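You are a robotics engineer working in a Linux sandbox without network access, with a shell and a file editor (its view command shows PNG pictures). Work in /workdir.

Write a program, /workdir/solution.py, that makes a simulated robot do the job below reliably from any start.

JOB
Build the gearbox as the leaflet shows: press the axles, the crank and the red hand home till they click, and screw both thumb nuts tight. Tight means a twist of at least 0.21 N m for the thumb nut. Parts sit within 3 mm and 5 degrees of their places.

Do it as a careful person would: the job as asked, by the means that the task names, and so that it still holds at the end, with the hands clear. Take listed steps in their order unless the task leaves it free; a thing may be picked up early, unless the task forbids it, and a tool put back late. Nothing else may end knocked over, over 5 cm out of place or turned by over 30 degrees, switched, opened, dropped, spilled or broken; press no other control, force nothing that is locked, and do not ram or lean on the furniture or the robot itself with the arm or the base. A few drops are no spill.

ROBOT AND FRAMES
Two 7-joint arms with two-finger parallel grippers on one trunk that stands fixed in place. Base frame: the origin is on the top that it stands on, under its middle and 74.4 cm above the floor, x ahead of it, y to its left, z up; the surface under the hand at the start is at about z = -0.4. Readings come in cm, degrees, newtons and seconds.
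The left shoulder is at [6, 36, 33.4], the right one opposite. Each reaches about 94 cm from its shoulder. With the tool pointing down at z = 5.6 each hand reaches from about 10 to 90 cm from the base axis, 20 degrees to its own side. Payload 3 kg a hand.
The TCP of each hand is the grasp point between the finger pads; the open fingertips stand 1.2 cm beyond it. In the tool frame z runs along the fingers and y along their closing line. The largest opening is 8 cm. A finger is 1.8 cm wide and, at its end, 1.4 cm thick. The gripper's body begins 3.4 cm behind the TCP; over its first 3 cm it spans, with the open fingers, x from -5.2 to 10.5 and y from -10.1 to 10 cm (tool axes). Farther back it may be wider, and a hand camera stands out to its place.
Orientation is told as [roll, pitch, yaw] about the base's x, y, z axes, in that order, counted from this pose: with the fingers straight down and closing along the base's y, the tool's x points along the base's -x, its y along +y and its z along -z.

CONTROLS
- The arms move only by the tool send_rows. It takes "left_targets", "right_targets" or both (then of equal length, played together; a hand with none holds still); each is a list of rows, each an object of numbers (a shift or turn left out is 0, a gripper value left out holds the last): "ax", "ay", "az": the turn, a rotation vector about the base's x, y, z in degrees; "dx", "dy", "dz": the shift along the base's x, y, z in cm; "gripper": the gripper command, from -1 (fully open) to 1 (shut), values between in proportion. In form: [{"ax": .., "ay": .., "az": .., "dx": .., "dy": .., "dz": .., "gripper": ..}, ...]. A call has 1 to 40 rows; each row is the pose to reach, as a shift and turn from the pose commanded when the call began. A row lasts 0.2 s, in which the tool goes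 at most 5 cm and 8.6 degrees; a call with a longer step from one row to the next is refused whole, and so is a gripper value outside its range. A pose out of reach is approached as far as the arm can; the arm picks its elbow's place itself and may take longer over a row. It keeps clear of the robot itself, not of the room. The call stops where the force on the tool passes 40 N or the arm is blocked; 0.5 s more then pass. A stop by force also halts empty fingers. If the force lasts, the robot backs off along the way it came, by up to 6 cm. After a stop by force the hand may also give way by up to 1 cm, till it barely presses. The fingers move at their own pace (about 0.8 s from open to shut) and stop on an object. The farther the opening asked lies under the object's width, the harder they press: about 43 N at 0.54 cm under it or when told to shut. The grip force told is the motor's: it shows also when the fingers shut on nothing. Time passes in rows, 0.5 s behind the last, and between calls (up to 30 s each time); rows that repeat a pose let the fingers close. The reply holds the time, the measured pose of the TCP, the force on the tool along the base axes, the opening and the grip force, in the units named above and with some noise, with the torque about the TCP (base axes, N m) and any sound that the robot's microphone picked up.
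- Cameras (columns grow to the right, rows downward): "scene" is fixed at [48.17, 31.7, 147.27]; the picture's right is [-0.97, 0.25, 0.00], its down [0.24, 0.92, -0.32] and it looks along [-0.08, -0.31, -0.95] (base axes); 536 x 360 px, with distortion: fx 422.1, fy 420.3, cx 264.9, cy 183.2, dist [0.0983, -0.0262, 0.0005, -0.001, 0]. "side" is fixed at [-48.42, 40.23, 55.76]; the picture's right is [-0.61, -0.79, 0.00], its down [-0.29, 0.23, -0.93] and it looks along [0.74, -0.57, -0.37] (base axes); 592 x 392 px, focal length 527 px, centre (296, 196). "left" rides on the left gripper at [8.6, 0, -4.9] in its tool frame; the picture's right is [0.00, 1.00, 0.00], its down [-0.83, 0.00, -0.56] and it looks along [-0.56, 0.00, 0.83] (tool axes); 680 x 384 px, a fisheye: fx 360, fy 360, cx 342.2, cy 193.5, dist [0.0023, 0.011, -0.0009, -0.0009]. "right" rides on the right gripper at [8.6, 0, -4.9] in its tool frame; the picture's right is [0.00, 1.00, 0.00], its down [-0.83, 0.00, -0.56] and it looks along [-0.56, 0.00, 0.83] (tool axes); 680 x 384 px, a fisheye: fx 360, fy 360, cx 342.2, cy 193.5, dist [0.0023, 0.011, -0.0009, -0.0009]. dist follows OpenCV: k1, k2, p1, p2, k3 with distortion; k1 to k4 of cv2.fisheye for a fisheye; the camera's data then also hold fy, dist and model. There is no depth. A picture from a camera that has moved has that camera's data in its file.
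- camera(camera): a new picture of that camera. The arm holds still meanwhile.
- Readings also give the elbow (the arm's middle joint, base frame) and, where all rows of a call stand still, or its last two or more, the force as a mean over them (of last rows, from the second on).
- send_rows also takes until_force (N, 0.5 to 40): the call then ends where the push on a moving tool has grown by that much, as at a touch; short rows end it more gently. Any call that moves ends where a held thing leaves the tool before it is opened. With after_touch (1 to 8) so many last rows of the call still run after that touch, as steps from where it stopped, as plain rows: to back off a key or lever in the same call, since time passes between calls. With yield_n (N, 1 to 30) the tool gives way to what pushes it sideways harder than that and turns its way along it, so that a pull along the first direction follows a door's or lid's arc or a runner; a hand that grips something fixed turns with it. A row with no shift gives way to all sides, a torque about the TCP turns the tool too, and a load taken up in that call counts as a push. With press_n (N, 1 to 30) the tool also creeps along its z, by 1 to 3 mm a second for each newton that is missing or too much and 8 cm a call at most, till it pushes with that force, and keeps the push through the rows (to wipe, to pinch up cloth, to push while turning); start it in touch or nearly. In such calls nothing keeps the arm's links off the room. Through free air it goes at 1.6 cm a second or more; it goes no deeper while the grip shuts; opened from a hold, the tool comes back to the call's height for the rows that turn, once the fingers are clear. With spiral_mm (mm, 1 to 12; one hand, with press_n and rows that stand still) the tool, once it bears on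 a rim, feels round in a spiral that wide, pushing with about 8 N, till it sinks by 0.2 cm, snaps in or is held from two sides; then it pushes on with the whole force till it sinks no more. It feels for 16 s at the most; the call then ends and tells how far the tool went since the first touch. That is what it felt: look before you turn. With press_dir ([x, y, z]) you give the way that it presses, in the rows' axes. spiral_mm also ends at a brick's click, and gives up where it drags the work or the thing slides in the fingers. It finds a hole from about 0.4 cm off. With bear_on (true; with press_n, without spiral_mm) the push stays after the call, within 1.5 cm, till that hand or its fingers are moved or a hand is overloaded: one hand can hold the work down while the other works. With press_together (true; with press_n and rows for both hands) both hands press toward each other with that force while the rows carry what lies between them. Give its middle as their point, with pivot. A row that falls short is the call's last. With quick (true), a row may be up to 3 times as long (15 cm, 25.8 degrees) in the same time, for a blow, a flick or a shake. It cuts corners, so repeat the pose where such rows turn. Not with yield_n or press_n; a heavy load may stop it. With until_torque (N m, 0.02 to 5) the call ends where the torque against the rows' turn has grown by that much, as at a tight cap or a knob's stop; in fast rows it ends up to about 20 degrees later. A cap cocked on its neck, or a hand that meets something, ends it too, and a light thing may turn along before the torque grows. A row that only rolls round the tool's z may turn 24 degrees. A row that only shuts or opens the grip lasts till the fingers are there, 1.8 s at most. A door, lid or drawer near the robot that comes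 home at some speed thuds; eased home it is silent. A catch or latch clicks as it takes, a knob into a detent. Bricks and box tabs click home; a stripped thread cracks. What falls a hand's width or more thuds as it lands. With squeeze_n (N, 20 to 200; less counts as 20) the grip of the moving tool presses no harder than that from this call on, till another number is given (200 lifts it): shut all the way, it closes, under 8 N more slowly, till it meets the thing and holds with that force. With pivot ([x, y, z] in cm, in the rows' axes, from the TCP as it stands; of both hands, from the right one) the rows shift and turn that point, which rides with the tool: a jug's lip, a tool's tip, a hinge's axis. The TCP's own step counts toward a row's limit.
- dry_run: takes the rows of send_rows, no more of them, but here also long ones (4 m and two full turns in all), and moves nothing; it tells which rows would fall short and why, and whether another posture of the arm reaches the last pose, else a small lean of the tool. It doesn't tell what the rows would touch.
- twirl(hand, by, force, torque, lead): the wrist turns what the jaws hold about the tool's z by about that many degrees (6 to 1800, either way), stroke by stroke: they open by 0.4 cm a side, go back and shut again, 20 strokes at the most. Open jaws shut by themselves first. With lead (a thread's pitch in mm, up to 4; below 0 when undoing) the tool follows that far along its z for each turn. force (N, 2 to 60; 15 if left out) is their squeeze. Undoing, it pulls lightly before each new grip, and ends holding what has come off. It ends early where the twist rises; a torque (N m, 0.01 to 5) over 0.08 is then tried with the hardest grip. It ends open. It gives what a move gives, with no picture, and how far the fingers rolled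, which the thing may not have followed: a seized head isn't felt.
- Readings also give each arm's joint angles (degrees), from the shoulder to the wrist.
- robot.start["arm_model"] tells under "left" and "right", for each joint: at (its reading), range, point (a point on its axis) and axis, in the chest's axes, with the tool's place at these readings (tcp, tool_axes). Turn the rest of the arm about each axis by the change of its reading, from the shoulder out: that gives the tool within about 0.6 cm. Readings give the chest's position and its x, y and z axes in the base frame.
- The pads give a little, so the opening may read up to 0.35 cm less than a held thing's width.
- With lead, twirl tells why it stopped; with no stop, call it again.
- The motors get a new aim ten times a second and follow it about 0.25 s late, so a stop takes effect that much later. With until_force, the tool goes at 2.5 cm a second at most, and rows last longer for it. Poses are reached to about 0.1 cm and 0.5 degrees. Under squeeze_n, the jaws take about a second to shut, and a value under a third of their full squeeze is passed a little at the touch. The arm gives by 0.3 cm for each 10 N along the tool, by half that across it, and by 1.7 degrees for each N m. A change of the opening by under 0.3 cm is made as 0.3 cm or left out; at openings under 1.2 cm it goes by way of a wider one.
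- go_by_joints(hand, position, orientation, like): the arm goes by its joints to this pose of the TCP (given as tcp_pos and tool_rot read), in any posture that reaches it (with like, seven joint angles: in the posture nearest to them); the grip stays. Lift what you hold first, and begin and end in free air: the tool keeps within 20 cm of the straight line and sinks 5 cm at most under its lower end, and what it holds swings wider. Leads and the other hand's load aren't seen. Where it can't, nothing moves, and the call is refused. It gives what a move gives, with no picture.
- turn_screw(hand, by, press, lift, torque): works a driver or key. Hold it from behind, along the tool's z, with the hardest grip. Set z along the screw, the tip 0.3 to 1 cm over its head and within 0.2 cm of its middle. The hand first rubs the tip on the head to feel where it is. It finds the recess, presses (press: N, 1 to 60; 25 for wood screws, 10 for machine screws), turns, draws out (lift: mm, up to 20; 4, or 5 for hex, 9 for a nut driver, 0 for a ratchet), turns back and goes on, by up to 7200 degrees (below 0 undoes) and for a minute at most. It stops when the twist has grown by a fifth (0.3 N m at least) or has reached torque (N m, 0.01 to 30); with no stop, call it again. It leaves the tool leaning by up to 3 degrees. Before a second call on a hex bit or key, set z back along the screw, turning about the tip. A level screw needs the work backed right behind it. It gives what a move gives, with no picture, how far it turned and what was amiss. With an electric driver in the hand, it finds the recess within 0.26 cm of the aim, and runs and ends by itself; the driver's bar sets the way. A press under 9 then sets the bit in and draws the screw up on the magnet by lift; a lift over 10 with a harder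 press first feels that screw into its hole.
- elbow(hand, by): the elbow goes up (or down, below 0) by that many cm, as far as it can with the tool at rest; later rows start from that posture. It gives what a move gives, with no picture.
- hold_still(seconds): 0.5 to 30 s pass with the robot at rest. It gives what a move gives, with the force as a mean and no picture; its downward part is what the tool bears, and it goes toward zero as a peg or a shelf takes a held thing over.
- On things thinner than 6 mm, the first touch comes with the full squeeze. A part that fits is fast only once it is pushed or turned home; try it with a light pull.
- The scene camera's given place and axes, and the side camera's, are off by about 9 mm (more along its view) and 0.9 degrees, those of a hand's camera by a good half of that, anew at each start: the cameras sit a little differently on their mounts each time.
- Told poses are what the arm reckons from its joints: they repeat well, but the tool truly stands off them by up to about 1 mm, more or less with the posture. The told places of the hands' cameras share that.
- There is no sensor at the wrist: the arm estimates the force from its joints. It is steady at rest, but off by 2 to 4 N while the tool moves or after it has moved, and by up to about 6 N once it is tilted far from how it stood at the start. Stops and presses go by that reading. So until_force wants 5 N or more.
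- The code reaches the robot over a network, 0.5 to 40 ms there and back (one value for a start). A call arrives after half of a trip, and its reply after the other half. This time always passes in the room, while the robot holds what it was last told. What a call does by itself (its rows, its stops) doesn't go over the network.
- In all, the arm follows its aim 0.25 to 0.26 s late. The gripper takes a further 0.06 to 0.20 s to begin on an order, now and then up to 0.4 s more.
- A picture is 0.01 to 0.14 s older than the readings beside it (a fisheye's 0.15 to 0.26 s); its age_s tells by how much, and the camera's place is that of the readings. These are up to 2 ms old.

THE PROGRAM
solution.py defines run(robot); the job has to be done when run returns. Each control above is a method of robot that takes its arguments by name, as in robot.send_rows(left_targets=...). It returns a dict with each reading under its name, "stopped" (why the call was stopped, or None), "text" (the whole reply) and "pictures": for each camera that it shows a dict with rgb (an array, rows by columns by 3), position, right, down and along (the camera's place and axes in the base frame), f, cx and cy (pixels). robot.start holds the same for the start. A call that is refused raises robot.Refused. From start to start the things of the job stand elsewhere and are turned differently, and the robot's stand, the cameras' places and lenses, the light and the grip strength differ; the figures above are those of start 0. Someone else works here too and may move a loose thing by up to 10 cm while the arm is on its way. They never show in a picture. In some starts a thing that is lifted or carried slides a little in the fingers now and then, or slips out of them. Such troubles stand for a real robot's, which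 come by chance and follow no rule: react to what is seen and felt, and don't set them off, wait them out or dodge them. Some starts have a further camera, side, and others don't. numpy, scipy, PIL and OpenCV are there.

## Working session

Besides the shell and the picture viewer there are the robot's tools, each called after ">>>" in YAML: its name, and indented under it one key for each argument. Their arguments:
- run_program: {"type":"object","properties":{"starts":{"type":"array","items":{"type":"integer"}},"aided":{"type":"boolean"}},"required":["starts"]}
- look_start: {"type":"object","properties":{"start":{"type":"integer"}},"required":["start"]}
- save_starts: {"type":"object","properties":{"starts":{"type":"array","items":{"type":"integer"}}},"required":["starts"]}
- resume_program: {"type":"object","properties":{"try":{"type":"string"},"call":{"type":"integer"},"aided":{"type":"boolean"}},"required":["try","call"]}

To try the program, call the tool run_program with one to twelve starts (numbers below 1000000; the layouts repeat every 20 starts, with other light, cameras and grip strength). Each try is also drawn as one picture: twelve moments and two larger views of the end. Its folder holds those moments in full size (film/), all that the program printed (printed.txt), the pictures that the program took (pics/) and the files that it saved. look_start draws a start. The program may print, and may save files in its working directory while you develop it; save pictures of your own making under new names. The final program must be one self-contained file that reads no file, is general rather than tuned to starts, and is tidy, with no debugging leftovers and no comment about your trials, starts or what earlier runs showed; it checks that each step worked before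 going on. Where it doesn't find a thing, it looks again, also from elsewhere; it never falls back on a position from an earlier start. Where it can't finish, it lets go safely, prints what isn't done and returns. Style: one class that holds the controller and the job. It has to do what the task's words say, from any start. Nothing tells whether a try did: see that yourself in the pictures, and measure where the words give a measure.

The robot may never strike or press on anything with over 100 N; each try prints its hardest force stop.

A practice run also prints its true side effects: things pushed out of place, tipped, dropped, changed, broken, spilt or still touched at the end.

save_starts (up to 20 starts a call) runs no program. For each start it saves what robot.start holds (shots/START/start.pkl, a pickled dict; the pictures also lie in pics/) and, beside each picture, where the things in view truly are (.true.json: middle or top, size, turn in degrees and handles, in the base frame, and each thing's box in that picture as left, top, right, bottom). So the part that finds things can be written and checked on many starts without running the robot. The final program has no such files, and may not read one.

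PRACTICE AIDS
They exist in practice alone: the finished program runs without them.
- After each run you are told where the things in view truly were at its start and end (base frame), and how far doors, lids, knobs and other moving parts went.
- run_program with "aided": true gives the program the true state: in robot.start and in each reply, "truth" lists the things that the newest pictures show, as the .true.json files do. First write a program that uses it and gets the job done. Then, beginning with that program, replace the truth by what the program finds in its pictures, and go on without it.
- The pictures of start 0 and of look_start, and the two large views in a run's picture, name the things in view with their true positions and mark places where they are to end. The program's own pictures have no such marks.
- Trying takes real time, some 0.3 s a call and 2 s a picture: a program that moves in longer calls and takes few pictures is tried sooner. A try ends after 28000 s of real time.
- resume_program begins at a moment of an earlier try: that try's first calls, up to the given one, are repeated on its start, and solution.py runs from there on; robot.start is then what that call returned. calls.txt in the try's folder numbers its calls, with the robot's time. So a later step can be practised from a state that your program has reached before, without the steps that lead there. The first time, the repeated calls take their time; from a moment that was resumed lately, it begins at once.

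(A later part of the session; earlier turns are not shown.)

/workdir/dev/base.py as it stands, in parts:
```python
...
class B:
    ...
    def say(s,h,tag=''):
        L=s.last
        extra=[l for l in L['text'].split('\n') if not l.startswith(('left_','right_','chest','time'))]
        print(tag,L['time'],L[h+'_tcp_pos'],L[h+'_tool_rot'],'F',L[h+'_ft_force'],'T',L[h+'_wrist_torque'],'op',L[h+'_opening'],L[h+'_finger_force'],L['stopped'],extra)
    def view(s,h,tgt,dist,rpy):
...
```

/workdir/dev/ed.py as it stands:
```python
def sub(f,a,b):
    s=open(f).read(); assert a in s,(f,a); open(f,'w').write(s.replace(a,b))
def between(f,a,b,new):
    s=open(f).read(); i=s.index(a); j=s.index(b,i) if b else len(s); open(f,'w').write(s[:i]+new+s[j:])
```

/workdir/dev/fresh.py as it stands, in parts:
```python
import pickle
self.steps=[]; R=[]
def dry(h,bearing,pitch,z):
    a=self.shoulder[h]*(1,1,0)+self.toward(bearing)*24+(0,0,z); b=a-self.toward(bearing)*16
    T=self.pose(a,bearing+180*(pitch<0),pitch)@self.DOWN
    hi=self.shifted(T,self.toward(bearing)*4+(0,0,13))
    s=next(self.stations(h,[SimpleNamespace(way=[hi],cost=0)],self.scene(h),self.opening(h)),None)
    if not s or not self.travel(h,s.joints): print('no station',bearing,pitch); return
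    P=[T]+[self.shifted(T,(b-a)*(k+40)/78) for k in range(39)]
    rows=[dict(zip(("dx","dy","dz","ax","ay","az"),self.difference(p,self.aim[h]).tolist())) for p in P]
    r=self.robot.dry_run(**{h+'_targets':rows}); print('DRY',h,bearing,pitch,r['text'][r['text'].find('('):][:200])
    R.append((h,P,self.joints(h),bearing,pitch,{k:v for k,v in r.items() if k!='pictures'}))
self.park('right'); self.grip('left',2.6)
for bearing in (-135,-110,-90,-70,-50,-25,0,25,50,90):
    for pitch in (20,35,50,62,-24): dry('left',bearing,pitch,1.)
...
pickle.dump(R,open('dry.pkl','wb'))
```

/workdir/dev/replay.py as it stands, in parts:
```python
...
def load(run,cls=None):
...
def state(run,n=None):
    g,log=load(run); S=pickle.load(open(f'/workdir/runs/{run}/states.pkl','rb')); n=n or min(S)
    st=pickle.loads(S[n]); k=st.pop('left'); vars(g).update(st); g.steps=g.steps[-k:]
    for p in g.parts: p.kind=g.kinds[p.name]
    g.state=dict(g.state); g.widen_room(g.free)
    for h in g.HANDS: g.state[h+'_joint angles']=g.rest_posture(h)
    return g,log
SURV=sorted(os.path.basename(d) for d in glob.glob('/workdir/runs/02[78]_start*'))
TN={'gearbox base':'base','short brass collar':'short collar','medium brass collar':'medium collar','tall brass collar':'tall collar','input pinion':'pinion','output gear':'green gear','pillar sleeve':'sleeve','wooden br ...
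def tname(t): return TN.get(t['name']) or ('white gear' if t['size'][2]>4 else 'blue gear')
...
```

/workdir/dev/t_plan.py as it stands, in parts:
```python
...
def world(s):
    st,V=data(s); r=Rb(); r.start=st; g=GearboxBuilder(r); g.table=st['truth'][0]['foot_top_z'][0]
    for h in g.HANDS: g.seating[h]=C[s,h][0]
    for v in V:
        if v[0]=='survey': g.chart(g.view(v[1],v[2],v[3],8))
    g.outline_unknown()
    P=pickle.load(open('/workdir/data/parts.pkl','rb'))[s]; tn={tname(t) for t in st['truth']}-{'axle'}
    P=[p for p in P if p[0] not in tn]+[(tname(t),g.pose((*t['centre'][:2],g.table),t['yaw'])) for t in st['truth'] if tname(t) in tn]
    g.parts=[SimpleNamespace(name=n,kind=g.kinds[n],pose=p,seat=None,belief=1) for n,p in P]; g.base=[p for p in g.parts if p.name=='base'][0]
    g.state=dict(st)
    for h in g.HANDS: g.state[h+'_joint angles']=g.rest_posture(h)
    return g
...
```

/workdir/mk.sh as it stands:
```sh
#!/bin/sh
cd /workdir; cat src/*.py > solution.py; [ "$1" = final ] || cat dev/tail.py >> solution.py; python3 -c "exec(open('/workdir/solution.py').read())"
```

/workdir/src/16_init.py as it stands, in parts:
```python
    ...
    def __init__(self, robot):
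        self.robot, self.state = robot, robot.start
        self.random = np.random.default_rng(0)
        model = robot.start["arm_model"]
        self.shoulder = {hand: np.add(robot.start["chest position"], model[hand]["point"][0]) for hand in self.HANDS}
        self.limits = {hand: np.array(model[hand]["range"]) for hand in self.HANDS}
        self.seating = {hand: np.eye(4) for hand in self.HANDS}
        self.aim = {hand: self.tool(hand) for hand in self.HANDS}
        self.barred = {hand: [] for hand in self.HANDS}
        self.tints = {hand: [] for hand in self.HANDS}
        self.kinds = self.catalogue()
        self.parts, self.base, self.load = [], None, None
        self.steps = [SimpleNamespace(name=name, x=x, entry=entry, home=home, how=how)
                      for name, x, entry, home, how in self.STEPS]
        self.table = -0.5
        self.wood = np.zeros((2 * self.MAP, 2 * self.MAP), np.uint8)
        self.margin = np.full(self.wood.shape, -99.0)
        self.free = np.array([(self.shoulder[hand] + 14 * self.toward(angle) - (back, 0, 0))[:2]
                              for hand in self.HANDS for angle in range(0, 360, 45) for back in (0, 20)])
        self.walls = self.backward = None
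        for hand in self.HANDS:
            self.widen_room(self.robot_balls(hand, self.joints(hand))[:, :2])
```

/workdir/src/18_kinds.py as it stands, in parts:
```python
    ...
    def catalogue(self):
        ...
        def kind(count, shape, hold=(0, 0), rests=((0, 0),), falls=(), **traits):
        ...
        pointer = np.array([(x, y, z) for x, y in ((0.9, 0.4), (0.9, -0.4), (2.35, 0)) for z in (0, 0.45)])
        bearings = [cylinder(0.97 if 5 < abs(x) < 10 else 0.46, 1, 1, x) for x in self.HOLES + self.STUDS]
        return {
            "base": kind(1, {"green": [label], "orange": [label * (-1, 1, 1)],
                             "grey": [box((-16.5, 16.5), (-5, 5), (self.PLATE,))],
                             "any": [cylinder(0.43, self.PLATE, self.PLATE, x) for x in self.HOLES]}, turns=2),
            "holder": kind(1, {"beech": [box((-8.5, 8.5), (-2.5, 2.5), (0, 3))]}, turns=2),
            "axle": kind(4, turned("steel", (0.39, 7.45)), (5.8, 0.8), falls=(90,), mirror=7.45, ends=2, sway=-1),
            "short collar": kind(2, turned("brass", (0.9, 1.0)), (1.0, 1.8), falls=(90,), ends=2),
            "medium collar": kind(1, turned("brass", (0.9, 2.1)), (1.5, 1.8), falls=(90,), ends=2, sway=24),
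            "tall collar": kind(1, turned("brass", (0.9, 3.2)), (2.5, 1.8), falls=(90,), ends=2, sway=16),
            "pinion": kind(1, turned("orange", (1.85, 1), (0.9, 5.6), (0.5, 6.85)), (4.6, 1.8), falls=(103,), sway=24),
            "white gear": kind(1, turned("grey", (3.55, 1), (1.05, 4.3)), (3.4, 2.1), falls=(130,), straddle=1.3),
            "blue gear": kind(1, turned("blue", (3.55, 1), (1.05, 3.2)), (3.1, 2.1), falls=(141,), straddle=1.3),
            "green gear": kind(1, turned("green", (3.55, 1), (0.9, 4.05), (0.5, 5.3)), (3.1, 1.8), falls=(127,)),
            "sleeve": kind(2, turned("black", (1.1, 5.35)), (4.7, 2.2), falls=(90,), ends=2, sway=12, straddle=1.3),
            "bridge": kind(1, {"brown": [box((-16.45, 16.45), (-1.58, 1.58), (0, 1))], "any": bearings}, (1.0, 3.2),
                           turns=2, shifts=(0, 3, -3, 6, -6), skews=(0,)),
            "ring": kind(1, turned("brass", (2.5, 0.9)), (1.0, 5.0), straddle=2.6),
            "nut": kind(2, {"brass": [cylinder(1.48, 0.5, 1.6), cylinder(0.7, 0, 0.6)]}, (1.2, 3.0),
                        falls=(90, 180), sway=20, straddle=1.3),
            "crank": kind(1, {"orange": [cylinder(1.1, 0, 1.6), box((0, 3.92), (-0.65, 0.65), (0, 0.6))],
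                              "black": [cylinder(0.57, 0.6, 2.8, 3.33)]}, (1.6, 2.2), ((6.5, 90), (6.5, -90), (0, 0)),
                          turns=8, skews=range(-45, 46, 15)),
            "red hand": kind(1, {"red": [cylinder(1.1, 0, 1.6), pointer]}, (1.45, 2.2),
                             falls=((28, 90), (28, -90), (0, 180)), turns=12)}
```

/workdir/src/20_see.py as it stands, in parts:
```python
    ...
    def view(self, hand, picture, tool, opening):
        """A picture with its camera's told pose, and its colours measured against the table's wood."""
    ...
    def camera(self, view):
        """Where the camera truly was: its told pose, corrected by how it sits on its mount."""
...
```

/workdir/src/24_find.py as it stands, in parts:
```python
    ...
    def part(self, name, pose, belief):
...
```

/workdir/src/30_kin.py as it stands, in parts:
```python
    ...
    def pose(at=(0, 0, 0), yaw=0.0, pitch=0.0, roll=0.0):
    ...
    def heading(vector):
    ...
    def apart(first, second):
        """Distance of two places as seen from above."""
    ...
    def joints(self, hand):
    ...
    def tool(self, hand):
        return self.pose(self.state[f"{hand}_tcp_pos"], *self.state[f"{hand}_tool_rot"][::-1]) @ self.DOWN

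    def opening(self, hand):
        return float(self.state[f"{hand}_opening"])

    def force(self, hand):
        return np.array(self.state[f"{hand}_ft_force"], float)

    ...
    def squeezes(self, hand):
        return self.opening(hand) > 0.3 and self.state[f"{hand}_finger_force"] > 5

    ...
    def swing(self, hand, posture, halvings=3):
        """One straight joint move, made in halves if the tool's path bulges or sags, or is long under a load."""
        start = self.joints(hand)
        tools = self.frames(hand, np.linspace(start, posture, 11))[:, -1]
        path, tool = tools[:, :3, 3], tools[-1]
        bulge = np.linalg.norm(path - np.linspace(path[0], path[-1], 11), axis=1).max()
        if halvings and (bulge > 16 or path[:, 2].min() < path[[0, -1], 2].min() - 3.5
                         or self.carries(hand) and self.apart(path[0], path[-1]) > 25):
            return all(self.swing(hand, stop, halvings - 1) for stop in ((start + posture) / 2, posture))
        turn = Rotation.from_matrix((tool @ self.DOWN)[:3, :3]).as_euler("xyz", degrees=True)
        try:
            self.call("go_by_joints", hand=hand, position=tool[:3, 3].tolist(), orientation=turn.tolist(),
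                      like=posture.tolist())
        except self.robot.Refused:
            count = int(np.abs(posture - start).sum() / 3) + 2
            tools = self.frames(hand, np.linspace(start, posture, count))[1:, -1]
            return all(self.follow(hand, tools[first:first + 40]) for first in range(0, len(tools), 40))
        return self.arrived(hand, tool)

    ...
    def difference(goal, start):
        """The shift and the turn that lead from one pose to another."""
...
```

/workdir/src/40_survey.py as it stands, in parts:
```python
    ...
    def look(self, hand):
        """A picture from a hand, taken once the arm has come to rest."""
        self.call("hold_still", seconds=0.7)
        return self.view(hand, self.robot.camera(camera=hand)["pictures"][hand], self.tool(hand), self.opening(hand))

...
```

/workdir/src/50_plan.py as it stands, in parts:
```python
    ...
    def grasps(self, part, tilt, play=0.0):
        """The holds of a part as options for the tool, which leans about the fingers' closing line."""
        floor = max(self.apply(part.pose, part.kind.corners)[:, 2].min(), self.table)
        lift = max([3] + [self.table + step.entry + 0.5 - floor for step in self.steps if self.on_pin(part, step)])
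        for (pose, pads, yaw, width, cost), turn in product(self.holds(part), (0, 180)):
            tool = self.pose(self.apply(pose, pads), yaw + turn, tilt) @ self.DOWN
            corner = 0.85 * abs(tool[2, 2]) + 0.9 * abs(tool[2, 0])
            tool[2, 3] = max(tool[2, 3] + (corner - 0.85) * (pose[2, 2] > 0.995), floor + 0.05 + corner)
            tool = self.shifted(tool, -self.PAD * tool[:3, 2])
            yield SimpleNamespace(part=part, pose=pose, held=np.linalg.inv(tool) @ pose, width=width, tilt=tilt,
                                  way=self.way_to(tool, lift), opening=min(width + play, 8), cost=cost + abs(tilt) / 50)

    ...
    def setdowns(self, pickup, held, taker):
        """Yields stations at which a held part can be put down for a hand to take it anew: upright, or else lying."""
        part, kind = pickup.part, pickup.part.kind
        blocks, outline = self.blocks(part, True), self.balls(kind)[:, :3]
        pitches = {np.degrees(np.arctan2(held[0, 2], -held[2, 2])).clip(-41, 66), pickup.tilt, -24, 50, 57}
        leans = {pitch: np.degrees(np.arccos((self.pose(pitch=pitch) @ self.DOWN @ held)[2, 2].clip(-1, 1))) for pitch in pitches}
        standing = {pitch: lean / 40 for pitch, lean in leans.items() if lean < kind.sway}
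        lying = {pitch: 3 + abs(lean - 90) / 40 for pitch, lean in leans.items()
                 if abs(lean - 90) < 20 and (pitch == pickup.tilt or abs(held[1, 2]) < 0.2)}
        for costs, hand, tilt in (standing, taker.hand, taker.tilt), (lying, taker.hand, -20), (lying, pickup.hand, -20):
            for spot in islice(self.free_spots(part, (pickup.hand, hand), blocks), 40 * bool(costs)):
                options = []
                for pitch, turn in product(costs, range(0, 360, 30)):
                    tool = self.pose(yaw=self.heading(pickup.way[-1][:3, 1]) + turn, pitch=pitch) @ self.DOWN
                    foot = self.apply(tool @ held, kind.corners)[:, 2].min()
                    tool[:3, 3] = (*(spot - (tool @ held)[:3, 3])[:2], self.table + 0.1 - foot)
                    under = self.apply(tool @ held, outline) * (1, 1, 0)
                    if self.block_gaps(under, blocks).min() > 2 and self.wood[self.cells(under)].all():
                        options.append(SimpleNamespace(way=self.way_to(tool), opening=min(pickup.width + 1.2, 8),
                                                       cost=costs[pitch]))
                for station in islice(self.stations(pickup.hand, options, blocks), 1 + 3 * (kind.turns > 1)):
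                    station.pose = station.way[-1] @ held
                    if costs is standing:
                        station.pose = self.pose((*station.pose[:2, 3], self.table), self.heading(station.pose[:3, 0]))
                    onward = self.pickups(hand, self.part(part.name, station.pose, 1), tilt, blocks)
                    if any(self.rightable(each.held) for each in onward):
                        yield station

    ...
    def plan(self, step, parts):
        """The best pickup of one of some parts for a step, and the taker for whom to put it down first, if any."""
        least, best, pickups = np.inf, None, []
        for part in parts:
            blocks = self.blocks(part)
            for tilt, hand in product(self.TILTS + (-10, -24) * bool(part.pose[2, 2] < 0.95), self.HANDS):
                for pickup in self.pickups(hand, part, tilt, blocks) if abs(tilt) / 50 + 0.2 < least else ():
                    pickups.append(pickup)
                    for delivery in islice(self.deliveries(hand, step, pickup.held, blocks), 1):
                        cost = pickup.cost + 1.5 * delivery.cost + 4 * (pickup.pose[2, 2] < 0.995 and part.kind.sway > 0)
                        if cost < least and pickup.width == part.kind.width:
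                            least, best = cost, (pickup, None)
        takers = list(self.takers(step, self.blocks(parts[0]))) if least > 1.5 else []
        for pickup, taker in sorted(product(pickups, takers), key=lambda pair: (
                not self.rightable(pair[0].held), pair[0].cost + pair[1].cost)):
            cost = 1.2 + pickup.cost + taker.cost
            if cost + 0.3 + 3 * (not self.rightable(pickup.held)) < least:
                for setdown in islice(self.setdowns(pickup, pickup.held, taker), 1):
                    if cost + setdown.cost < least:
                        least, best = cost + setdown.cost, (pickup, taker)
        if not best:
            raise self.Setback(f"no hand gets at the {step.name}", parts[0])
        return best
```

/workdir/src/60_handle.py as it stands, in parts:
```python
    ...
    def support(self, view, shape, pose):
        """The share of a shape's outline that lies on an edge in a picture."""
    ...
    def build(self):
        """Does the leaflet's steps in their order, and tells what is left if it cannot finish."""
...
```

View /workdir/start0/pics/000_scene.png

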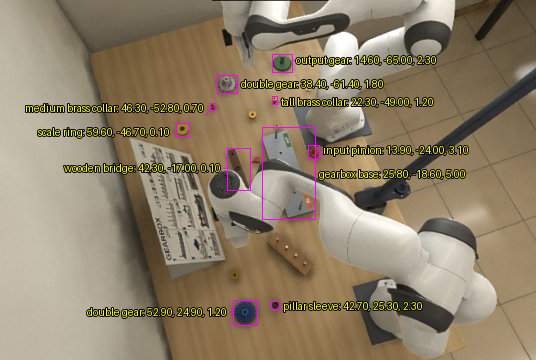

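```bash
cd /workdir && cp dev/tail.py /tmp/tail_old.py && mv dev/fresh.py dev/fresh_dry.py && : > dev/fresh.py && cat > dev/tail.py <<'EOF'


# ---- development tail
import time, pickle, traceback
np.set_printoptions(suppress=True, linewidth=200, precision=2)
TN={'gearbox base':'base','short brass collar':'short collar','medium brass collar':'medium collar','tall brass collar':'tall collar','input pinion':'pinion','output gear':'green gear','pillar sleeve':'sleeve','wooden bridge':'bridge','scale ring':'ring','steel axle':'axle','thumb nut':'nut','indicator hand':'red hand','crank':'crank'}
class Dev(GearboxBuilder):
    n=0; cur=None; skip=(); early=True
    def __init__(self,robot):
        self.log=[]; self.t0=time.time(); self.keys=set(robot.start)-{'heard'}; self.states={}
        if 'arm_model' not in robot.start: robot.start['arm_model']=pickle.load(open('/workdir/runs/%s/log.pkl'%open('/workdir/dev/resume.txt').read().split()[0],'rb'))[0]['arm_model']
        if 'time' not in robot.start: robot.start.update(robot.hold_still(seconds=.5))
        super().__init__(robot)
    def call(self,control,**a):
        self.n+=1; old=self.state
        h=a.get('hand') or ('left' if 'left_targets' in a else 'right')
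        try: super().call(control,**a)
        except self.robot.Refused as e:
            self.n-=1; print(f'    #{self.n} REFUSED',control,e); raise
        finally:
          r=self.state
          if control!='hold_still' and r is not old or r.get('heard'):
            o={k:v for k,v in a.items() if not k.endswith('targets') and k not in('hand','position','orientation','like')}
            x={k:v for k,v in r.items() if k not in self.keys and 'mean' not in k and k!='truth' and 'allow' not in k and 'so far' not in k and 'stopped' not in k}
            print(f'    #{self.n}',h[0],control[:4],o or '',np.array(r[h+'_tcp_pos']),np.array(r[h+'_tool_rot']),'F',np.array(r[h+'_ft_force']),'Tz',r[h+'_wrist_torque'][2],'op',r[h+'_opening'],r[h+'_finger_force'],(r['stopped'] or '').split(';')[0].split(': ')[-1][:70],x or '')
    def free_turn(self,*a):
        self.n+=1; k=super().free_turn(*a); print('  free turn',k*8); return k
    def look(self,hand):
        self.call('hold_still',seconds=0.7); r=self.robot.camera(camera=hand); self.n+=1; p=r['pictures'][hand]
        self.log.append(dict(n=self.n,hand=hand,tool=self.tool(hand),opening=self.opening(hand),truth=r.get('truth'),seating=dict(self.seating),table=self.table,cur=self.cur and self.cur.name,
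            by=traceback.extract_stack()[-2].name+'<'+traceback.extract_stack()[-4].name,held=self.load and self.load.held,
            parts=[(q.name,q.pose.copy(),q.seat) for q in self.parts],joints={h:self.joints(h) for h in self.HANDS},pic={k:v for k,v in p.items() if k!='rgb'}))
        T=[t for t in r.get('truth') or [] if self.cur and (TN.get(t['name'])==self.cur.name or t['name']=='double gear' and self.cur.name==('white gear' if t['size'][2]>4 else 'blue gear') or t['name'] not in TN and t['name']!='double gear' and self.cur.name.split()[-1] in t['name'])]
        T=sorted(T,key=lambda t:self.apart(t['centre'],self.tool(hand)[:3,3]))[:1]
        print(f'    #{self.n} look',*[(t['centre'],t.get('yaw'),t.get('tilt'),t.get('foot_top_z')) for t in T])
        return self.view(hand,p,self.tool(hand),self.opening(hand))
    def survey(self):
        if self.state['time']>1:
            run,n,*m=open('/workdir/dev/resume.txt').read().split()
            st=pickle.loads(pickle.load(open(f'/workdir/runs/{run}/states.pkl','rb'))[int(n)]); k=st.pop('index'); vars(self).update(st); self.n=int((m or [n])[0]); self.skip=set(range(k)); self.early=False
            for p in self.parts: p.kind=self.kinds[p.name]
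            exec(open('/workdir/dev/patch.py').read(),dict(globals(),self=self)); return
        super().survey()
        exec(open('/workdir/dev/fresh.py').read(),dict(globals(),self=self))
        print('table',round(self.table,3))
        for p in self.parts: print('part',p.name,p.pose[:3,3],round(p.belief,2))
    def persist(self,action,step):
        k=[s is step for s in self.steps].index(True)
        if k in self.skip or action==self.make_room and not self.early: return
        if action!=self.make_room:
            self.states[self.n]=pickle.dumps(dict({k:getattr(self,k) for k in 'parts base seating table wood margin free walls tints backward'.split()},index=k))
            print('STEP',k,'#',self.n,step.name,step.x,'t',self.state['time'],'real',round(time.time()-self.t0),'base',self.base.pose[:3,3],round(self.heading(self.base.pose[:3,0]),2),flush=True)
        super().persist(action,step)
    def pick(self,p):
        self.cur=p.part; was=p.part.pose[:3,3].copy(); print('  pick',p.part.name,p.hand,was,'tilt',p.tilt,'w',round(p.width,1),'cost',round(p.cost,2),p.joints.round())
        super().pick(p); print('  picked: op',self.load.width,'held',self.load.held[:3,3])
    def put_down(self,s):
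        p=self.load.part; super().put_down(s); print('  put down',p.name,p.pose[:3,3],round(p.pose[2,2],2))
    def feel(self,x,top,*a,**k):
        r=super().feel(x,top,*a,**k); print('  feel',x,round(top,2),'->',round(r,3)); return r
    def agreement(self,v,s,p):
        r=super().agreement(v,s,p); by=traceback.extract_stack()[-2].name
        if by in('pick','settle','thread'): print('  agree',by,r and round(r,2))
        return r
    def sight_base(self,hand):
        was=self.base.pose.copy(); v=super().sight_base(hand); print('  base moved',self.difference(self.base.pose,was)[[0,1,2,5]],'support',round(self.support(v,self.base.kind.shape,self.base.pose),2)); return v
    def locate(self,part,*a):
        was=part.pose[:3,3].copy(); super().locate(part,*a); print('  located',part.name,was,'->',part.pose[:3,3],'up',round(part.pose[2,2],2),'belief',round(part.belief,2))
def run(robot):
    g=Dev(robot)
    try: g.build()
    except Exception: print(traceback.format_exc())
    pickle.dump(({k:v for k,v in robot.start.items() if k!='pictures'},g.log),open('log.pkl','wb'))
    pickle.dump(g.states,open('states.pkl','wb'))
    print('END t',g.state['time'],'real',round(time.time()-g.t0)); print(' '*3000)
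EOF
cat > dev/sum.sh <<'EOF'
#!/bin/sh
for r in "$@"; do echo $r; grep -vE "^    #|^part" $r/printed.txt | cut -c1-150; grep -E "REFU|heard" $r/printed.txt | sed 's/\[.*\]//' | cut -c1-150; done
EOF
python3 - <<'EOF'
import sys; sys.path.insert(0,'dev')
from ed import *
sub('src/50_plan.py','cost=cost + abs(tilt) / 50)','cost=cost + (tilt / 36) ** 2)')
sub('src/50_plan.py','if abs(tilt) / 50 + 0.2 < least','if (tilt / 36) ** 2 + 0.2 < least')
EOF
./mk.sh
```

```text
(no output)
```

>>> run_program:
  starts: [20,3]
  aided: true

```text
start 20: the program ran to its end; ended at 3312 s after 1625 calls; force stops 0; side effects: none; picture: runs/034_start20/film.png
truly, at the start (base frame, cm): gearbox base middle [25.8, -18.6, 4.7], turned -89.0 degrees; short brass collar middle [8.0, -50.9, -0.2], turned 122.0 degrees; short brass collar middle [24.2, -38.6, -0.2], turned -50.0 degrees; medium brass collar middle [46.3, -52.8, 0.4], turned 154.0 degrees; tall brass collar middle [22.3, -49.0, 0.9], turned 32.0 degrees; input pinion middle [13.9, -24.0, 2.8], turned -5.0 degrees; double gear middle [38.4, -61.4, 1.5], turned -18.0 degrees; double gear middle [52.9, 24.9, 0.9], turned -179.0 degrees; output gear middle [14.6, -65.0, 2.0], turned 40.0 degrees; pillar sleeve middle [42.7, 25.3, 2.0], turned -112.0 degrees; pillar sleeve middle [34.8, -16.2, 2.0], turned 81.0 degrees; wooden bridge middle [42.3, -17.0, -0.2], turned -85.0 degrees; scale ring middle [59.6, -46.7, -0.2], turned -3.0 degrees; steel axle middle [29.8, 15.4, 3.7], turned -147.0 degrees; steel axle middle [32.0, 12.1, 3.7], turned -147.0 degrees; steel axle middle [34.2, 8.7, 3.7], turned -147.0 degrees
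truly, at the end (base frame, cm): gearbox base middle [25.8, -14.7, 4.7], turned -89.0 degrees; medium brass collar middle [25.7, -17.5, 2.4], turned -180.0 degrees; tall brass collar middle [25.8, -22.9, 2.9], turned 72.0 degrees; input pinion middle [25.7, -6.6, 5.8], turned 0.0 degrees; double gear middle [25.8, -12.0, 4.5], turned 92.0 degrees; double gear middle [25.7, -17.5, 5.0], turned 132.0 degrees; output gear middle [25.9, -22.9, 7.2], turned 147.0 degrees; pillar sleeve middle [25.9, -29.2, 4.0], turned -106.0 degrees; pillar sleeve middle [25.6, -0.3, 4.0], turned 105.0 degrees; wooden bridge middle [25.8, -14.8, 7.2], turned -89.0 degrees; scale ring middle [25.9, -22.8, 8.1], turned 91.0 degrees; steel axle middle [25.8, -22.9, 3.9], turned -165.0 degrees; steel axle middle [25.8, -17.5, 3.9], turned -134.0 degrees; steel axle middle [25.7, -12.0, 3.9], turned -148.0 degrees; steel axle middle [25.7, -6.6, 3.9], turned -177.0 degrees; thumb nut middle [25.6, -0.2, 8.5], turned 27.0 degrees

start 3: the program ran to its end; ended at 1653 s after 1008 calls; force stops 0; side effects: none; picture: runs/034_start3/film.png
truly, at the start (base frame, cm): gearbox base middle [30.6, 15.5, 5.4], turned -90.0 degrees; short brass collar middle [27.1, -5.3, 0.5], turned 91.0 degrees; short brass collar middle [31.8, -12.1, 0.5], turned -19.0 degrees; medium brass collar middle [15.0, 15.3, 1.0], turned 174.0 degrees; tall brass collar middle [35.9, -34.9, 1.6], turned -66.0 degrees; input pinion middle [52.6, 29.9, 3.4], turned -142.0 degrees; double gear middle [40.0, -13.2, 2.1], turned 19.0 degrees; double gear middle [7.1, 52.0, 1.6], turned -153.0 degrees; output gear middle [46.1, -24.4, 2.6], turned 13.0 degrees; pillar sleeve middle [48.9,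 46.9, 2.6], turned 0.0 degrees; pillar sleeve middle [38.9, 13.7, 2.6], turned -69.0 degrees; wooden bridge middle [43.9, 19.5, 0.5], turned -91.0 degrees; scale ring middle [54.8, -12.8, 0.4], turned 128.0 degrees; steel axle middle [27.1, 50.5, 4.3], turned -177.0 degrees; steel axle middle [27.2, 46.5, 4.3], turned -177.0 degrees; steel axle middle [27.4, 42.5, 4.3], turned -177.0 degrees
truly, at the end (base frame, cm): gearbox base middle [30.5, 17.2, 5.4], turned -90.0 degrees; medium brass collar middle [30.4, 14.5, 3.0], turned 176.0 degrees; tall brass collar middle [30.4, 9.1, 3.6], turned -9.0 degrees; input pinion middle [30.5, 25.4, 6.4], turned 28.0 degrees; double gear middle [30.5, 19.9, 5.1], turned 92.0 degrees; double gear middle [30.4, 14.5, 5.7], turned 116.0 degrees; output gear middle [30.4, 9.1, 7.8], turned -56.0 degrees; pillar sleeve middle [30.4, 2.7, 4.6], turned -69.0 degrees; pillar sleeve middle [30.5, 31.7, 4.6], turned -59.0 degrees; wooden bridge middle [30.4, 17.2, 7.8], turned -90.0 degrees; scale ring middle [30.4, 9.1, 8.8], turned 172.0 degrees; steel axle middle [30.5, 25.4, 4.5], turned 103.0 degrees; steel axle middle [30.5, 19.9, 4.5], turned 122.0 degrees; steel axle middle [30.4, 14.5, 4.5], turned 106.0 degrees; steel axle middle [30.4, 9.0, 4.5], turned -75.0 degrees; thumb nut middle [30.5, 31.7, 9.1], turned -34.0 degrees
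```

```bash
cd /workdir; sh dev/sum.sh runs/034_start3 | grep -v "picked\|^ *$" | cut -c1-130
```

```text
runs/034_start3
  base moved [ 0.01  0.04  0.03 -0.15] support 0.96
  feel 0 2.0 -> 0.059
table 0.05
STEP 0 # 87 axle -8.175 t 110.0 real 108 base [30.62 15.46  0.04] -90.57
  pick axle left [27.2  50.39  0.6 ] tilt -20 w 0.8 cost 0.74 [ -46.  -14.   10.  166.    8.   48. -176.]
  agree pick 0.57
  base moved [ 0.01 -0.08 -0.05  0.07] support 0.87
  base moved [-0.02 -0.02 -0.01  0.24] support 0.84
  feel -8.175 8.25 -> 0.059
STEP 1 # 119 axle -2.725 t 171.0 real 156 base [30.61 15.35  0.05] -90.26
  pick axle left [27.37 46.39  0.6 ] tilt -20 w 0.8 cost 0.98 [ -10.  -18.  -20.  169.   -6.   49. -170.]
  agree pick 0.77
  base moved [ 0.02  0.02 -0.04  0.08] support 0.86
  base moved [-0.05  0.11  0.02 -0.15] support 0.96
  feel -2.725 8.25 -> 0.01
STEP 2 # 151 axle 2.725 t 221.8 real 204 base [30.58 15.48  0.05] -90.33
  pick axle left [27.55 42.39  0.6 ] tilt 32 w 0.8 cost 1.16 [-36. -10.  15. 162.   9.  59.   4.]
  agree pick 0.95
  base moved [ 0.04 -0.14 -0.04  0.26] support 0.95
  base moved [-0.02  0.06  0.05  0.04] support 0.93
  feel 2.725 8.25 -> 0.08
STEP 3 # 189 axle 8.175 t 275.9 real 261 base [30.6  15.39  0.05] -90.03
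  pick axle right [27.72 38.4   0.6 ] tilt -32 w 0.8 cost 1.29 [ 34.  60.  47.  81. -12.  42. -70.]
  agree pick 0.52
  base moved [ 0.05  0.08 -0.02 -0.38] support 0.77
  base moved [-0.06 -0.02 -0.03 -0.02] support 0.85
  feel 8.175 8.25 -> 0.0
STEP 4 # 225 short collar -8.175 t 328.6 real 309 base [30.58 15.45  0.05] -90.43
  pick short collar right [27.15 -5.4   0.05] tilt 0 w 1.8 cost 0.04 [  55.    5.   -0.  161.    0.   15. -165.]
  agree pick 0.86
  base moved [-0.02  0.   -0.03  0.07] support 0.84
  agree settle 0.59
STEP 5 # 246 short collar -2.725 t 357.3 real 343 base [30.56 15.45  0.02] -90.36
  pick short collar right [ 31.82 -12.28   0.05] tilt -20 w 1.8 cost 0.38 [  36.    9.    6.  149.    0.   42. -177.]
  agree pick 0.88
  base moved [ 0.06  0.02  0.02 -0.09] support 0.77
  agree settle 0.64
STEP 6 # 267 medium collar 2.725 t 386.6 real 375 base [30.62 15.47  0.04] -90.45
  pick medium collar right [15.06 15.09  0.05] tilt 0 w 1.8 cost 0.31 [ 80.  20.   0. 133.  -0.  27. -24.]
  agree pick 0.87
  base moved [-0.05 -0.02 -0.04  0.08] support 0.65
  agree settle 0.57
STEP 7 # 287 tall collar 8.175 t 416.9 real 409 base [30.57 15.45 -0.  ] -90.36
  pick tall collar right [ 35.99 -35.09   0.05] tilt 20 w 1.8 cost 0.38 [ 23.   0. -21. 158.  -0.  42.  -0.]
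  agree pick 0.9
  base moved [ 0.06 -0.01  0.    0.01] support 0.93
  agree settle 0.38
STEP 8 # 321 pinion -8.175 t 472.1 real 467 base [30.63 15.45 -0.  ] -90.35
  pick pinion right [52.74 29.81  0.03] tilt 20 w 1.8 cost 0.51 [  55.   50.   -0.   81.    0.   29. -180.]
  agree pick 0.87
  base moved [-0.05 -0.    0.01  0.02] support 0.79
  base moved [-0.01  0.02 -0.03  0.  ] support 0.82
  feel -8.175 9.85 -> -0.01
STEP 9 # 353 white gear -2.725 t 527.7 real 527 base [30.57 15.46  0.05] -90.32
  pick white gear right [ 40.1  -13.46   0.06] tilt 0 w 2.1 cost 0.05 [ 33.   4.   0. 155.  -0.  21.  73.]
  agree pick 0.87
  base moved [ 0.02  0.   -0.05  0.  ] support 0.71
  base moved [ 0.02 -0.01  0.01  0.01] support 0.71
  feel -2.725 7.3 -> -0.05
STEP 10 # 380 blue gear 2.725 t 567.9 real 578 base [30.6  15.46  0.05] -90.32
  pick blue gear left [ 7.19 51.92  0.04] tilt 50 w 2.1 cost 2.41 [ 30.  11. -83. 167. -12.  58. -17.]
  agree pick 0.87
  base moved [-0.03 -0.19 -0.07  0.19] support 0.75
  base moved [ 0.06  0.05  0.05 -0.04] support 0.76
  feel 2.725 7.3 -> -0.02
STEP 11 # 412 green gear 8.175 t 620.9 real 637 base [30.63 15.32  0.05] -90.16
  pick green gear left [ 46.14 -24.56   0.04] tilt 0 w 1.8 cost 0.1 [ 56.  47.  -0.  82.  -0.  51. -56.]
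  agree pick 0.88
  base moved [-0.04  0.03 -0.05  0.06] support 0.6
  base moved [ 0.    0.02  0.02 -0.06] support 0.62
  feel 8.175 10.5 -> -0.02
STEP 12 # 440 sleeve -14.48 t 661.2 real 685 base [30.59 15.38  0.05] -90.16
  pick sleeve left [38.92 13.54  0.03] tilt -20 w 2.2 cost 0.41 [  22.   10.   11.  140.    1.   51. -173.]
  agree pick 0.64
  base moved [ 0.04 -0.01 -0.02 -0.14] support 0.67
  base moved [-0.04  0.04  0.   -0.31] support 0.57
  feel -14.48 7.35 -> 0.019
STEP 13 # 469 sleeve 14.48 t 707.6 real 751 base [30.59 15.41  0.05] -90.61
  pick sleeve left [48.99 46.92  0.03] tilt -32 w 2.2 cost 0.87 [ -10.   23.   -3.  119.   -2.   70. -184.]
  agree pick 0.87
  base moved [-0.05 -0.05 -0.07  0.44] support 0.64
  base moved [0.04 0.02 0.04 0.07] support 0.63
  feel 14.48 7.35 -> 0.01
STEP 14 # 500 bridge 0.0 t 758.1 real 819 base [30.58 15.37  0.05] -90.09
  pick bridge right [43.97 19.29 -0.  ] tilt 0 w 3.2 cost 0.1 [ 56.  40.  -0.  98.  -0.  42. -33.]
  agree pick 0.96
  base moved [0. 0. 0. 0.] support 0.0
  base moved [-0.    0.1  -0.04 -0.26] support 0.57
  feel 0.0 8.35 -> -0.04
STEP 15 # 531 ring 8.175 t 806.3 real 893 base [30.57 15.47  0.05] -90.35
  pick ring right [ 54.9  -12.98   0.09] tilt 0 w 5.0 cost 0.04 [ 25.  23.  -0. 129.  -0.  28.  10.]
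  agree pick 0.92
  base moved [ 0.04 -0.01 -0.02 -0.02] support 0.6
  base moved [-0.01 -0.01 -0.01  0.  ] support 0.69
  feel 8.175 9.25 -> -0.04
STEP 16 # 560 nut -14.48 t 846.4 real 948 base [30.61 15.44  0.05] -90.37
  pick nut left [34.43 38.03  0.02] tilt 32 w 3.0 cost 0.94 [-17.   9.  11. 151.   1.  53.   4.]
  agree pick 0.92
  base moved [ 0.08 -0.1  -0.    0.29] support 0.68
  base moved [-0.07  0.01 -0.01  0.27] support 0.68
  feel -14.48 9.95 -> 0.769
  free turn 48
  free turn 48
  base moved [ 0.03 -0.05 -0.01  0.02] support 0.68
  feel -14.48 9.95 -> 0.009
STEP 17 # 760 nut 14.48 t 1193.2 real 2001 base [30.64 15.3   0.05] -89.79
  pick nut left [14.1   5.45  0.07] tilt 0 w 3.0 cost 1.26 [ 75.  -2.   0. 171.   0.  12. -37.]
  agree pick 0.94
  base moved [-0.09 -0.02 -0.01 -0.13] support 0.68
  base moved [-0.03 -0.    0.01 -0.01] support 0.7
  feel 14.48 9.95 -> 0.74
  free turn 120
  free turn 120
  base moved [-0.07  0.02 -0.02  0.22] support 0.65
  feel 14.48 9.95 -> 0.01
STEP 18 # 879 crank -8.175 t 1469.1 real 2755 base [30.46 15.3   0.05] -89.71
  pick crank left [38.15 48.36  1.12] tilt -10 w 5.1 cost 0.63 [ 11.   2. -18. 172.  35.  -5. -16.]
  agree pick 0.97
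  put down crank [44.   20.    0.05] 1.0
  pick crank right [44.   20.    0.05] tilt 0 w 2.2 cost 0.13 [  56.   40.    0.   97.   -0.   43. -115.]
  agree pick 0.99
  base moved [ 0.05  0.03 -0.06 -0.32] support 0.33
  base moved [-0.04 -0.04  0.04 -0.02] support 0.33
  feel -8.175 10.2 -> 0.25
Setback: the crank sits 2 mm high.
  pick crank right [30.52 23.5   8.84] tilt 0 w 2.2 cost 0.02 [ 68.  26.  -0. 105.   0.  48. -68.]
  agree pick 0.93
  base moved [-0.01 -0.05 -0.01 -0.01] support 0.35
  base moved [ 0.05 -0.01 -0.04  0.2 ] support 0.38
  feel -8.175 10.2 -> -0.21
STEP 19 # 968 red hand 8.175 t 1597.1 real 2986 base [30.51 15.22  0.05] -89.87
  pick red hand left [20.25  4.84  0.06] tilt 0 w 2.2 cost 0.49 [ 65.   0.   0. 166.  -0.  14.  39.]
  agree pick 0.99
  base moved [-0.04 -0.05 -0.01 -0.06] support 0.42
  base moved [-0.04 -0.04 -0.    0.03] support 0.43
  feel 8.175 10.85 -> 0.06
The gearbox is built.
END t 1652.8 real 3089
    #118 l send   Tz 0.01 op 0.0 25.3  {'heard': 'snap'}
    #150 r send   Tz 0.1 op 0.0 25.9  {'heard': 'snap'}
    #188 l send   Tz -0.1 op 0.0 25.7  {'heard': 'snap'}
    #224 r send   Tz 0.01 op 0.0 24.4  {'heard': 'snap'}
    #888 REFUSED go_by_joints it found no way there; nothing moved
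    #933 r send   Tz 0.06 op 0.0 25.5  {'heard': 'snap'}
    #945 r go_b   Tz 0.1 op 2.1 33.2  {'heard': 'pop'}
```

View /workdir/runs/034_start3/film.png

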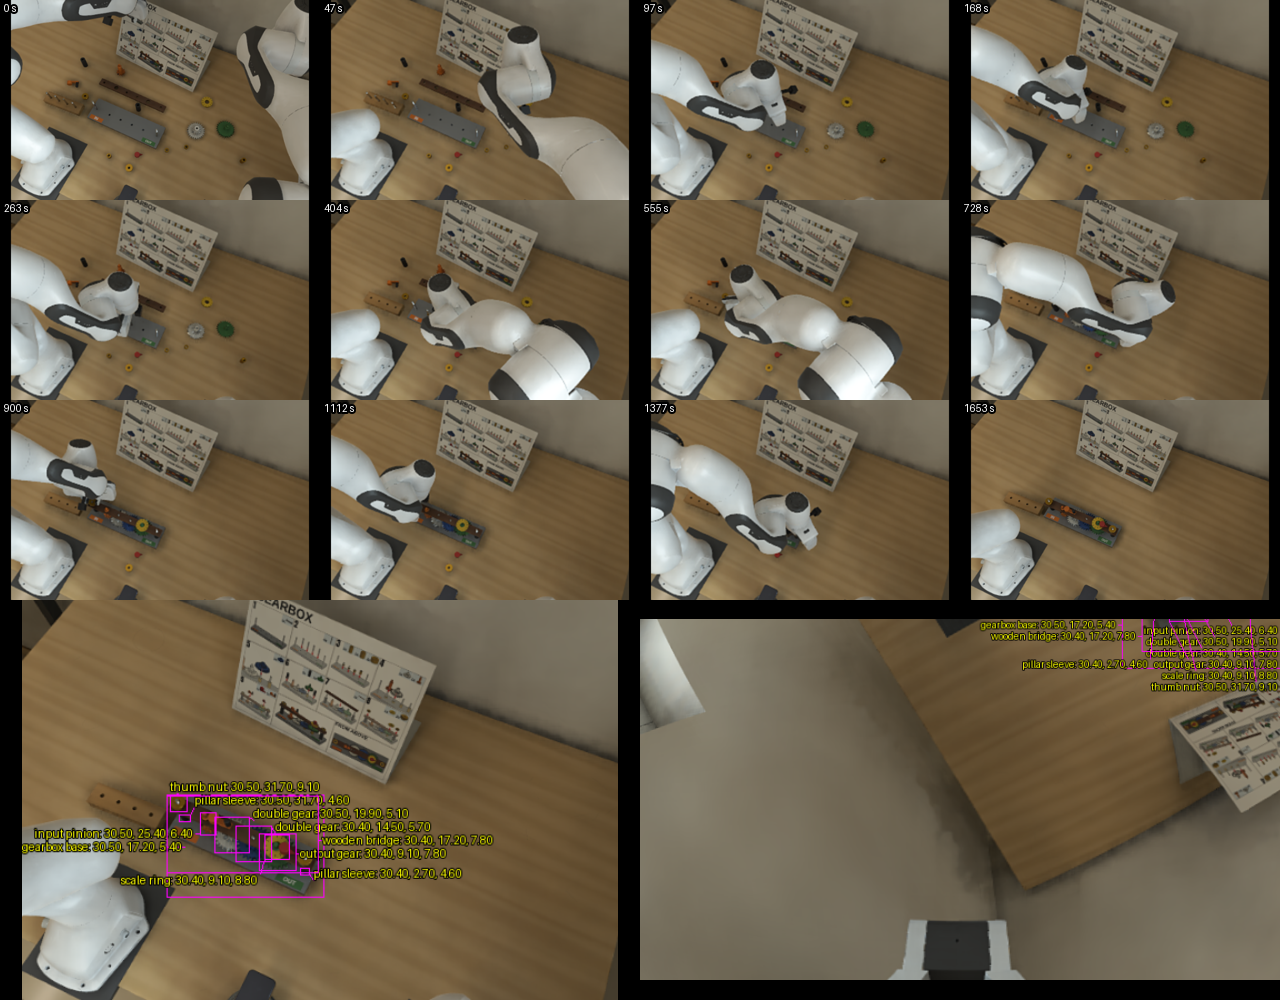

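```bash
cd /workdir && awk '/#912 /,0' runs/034_start3/printed.txt | cut -c1-170 | sed 's/  */ /g; s/{.until_force.: /u/; s/the push on the tool grew.*/PUSH/'
```

```text
(no output)
```

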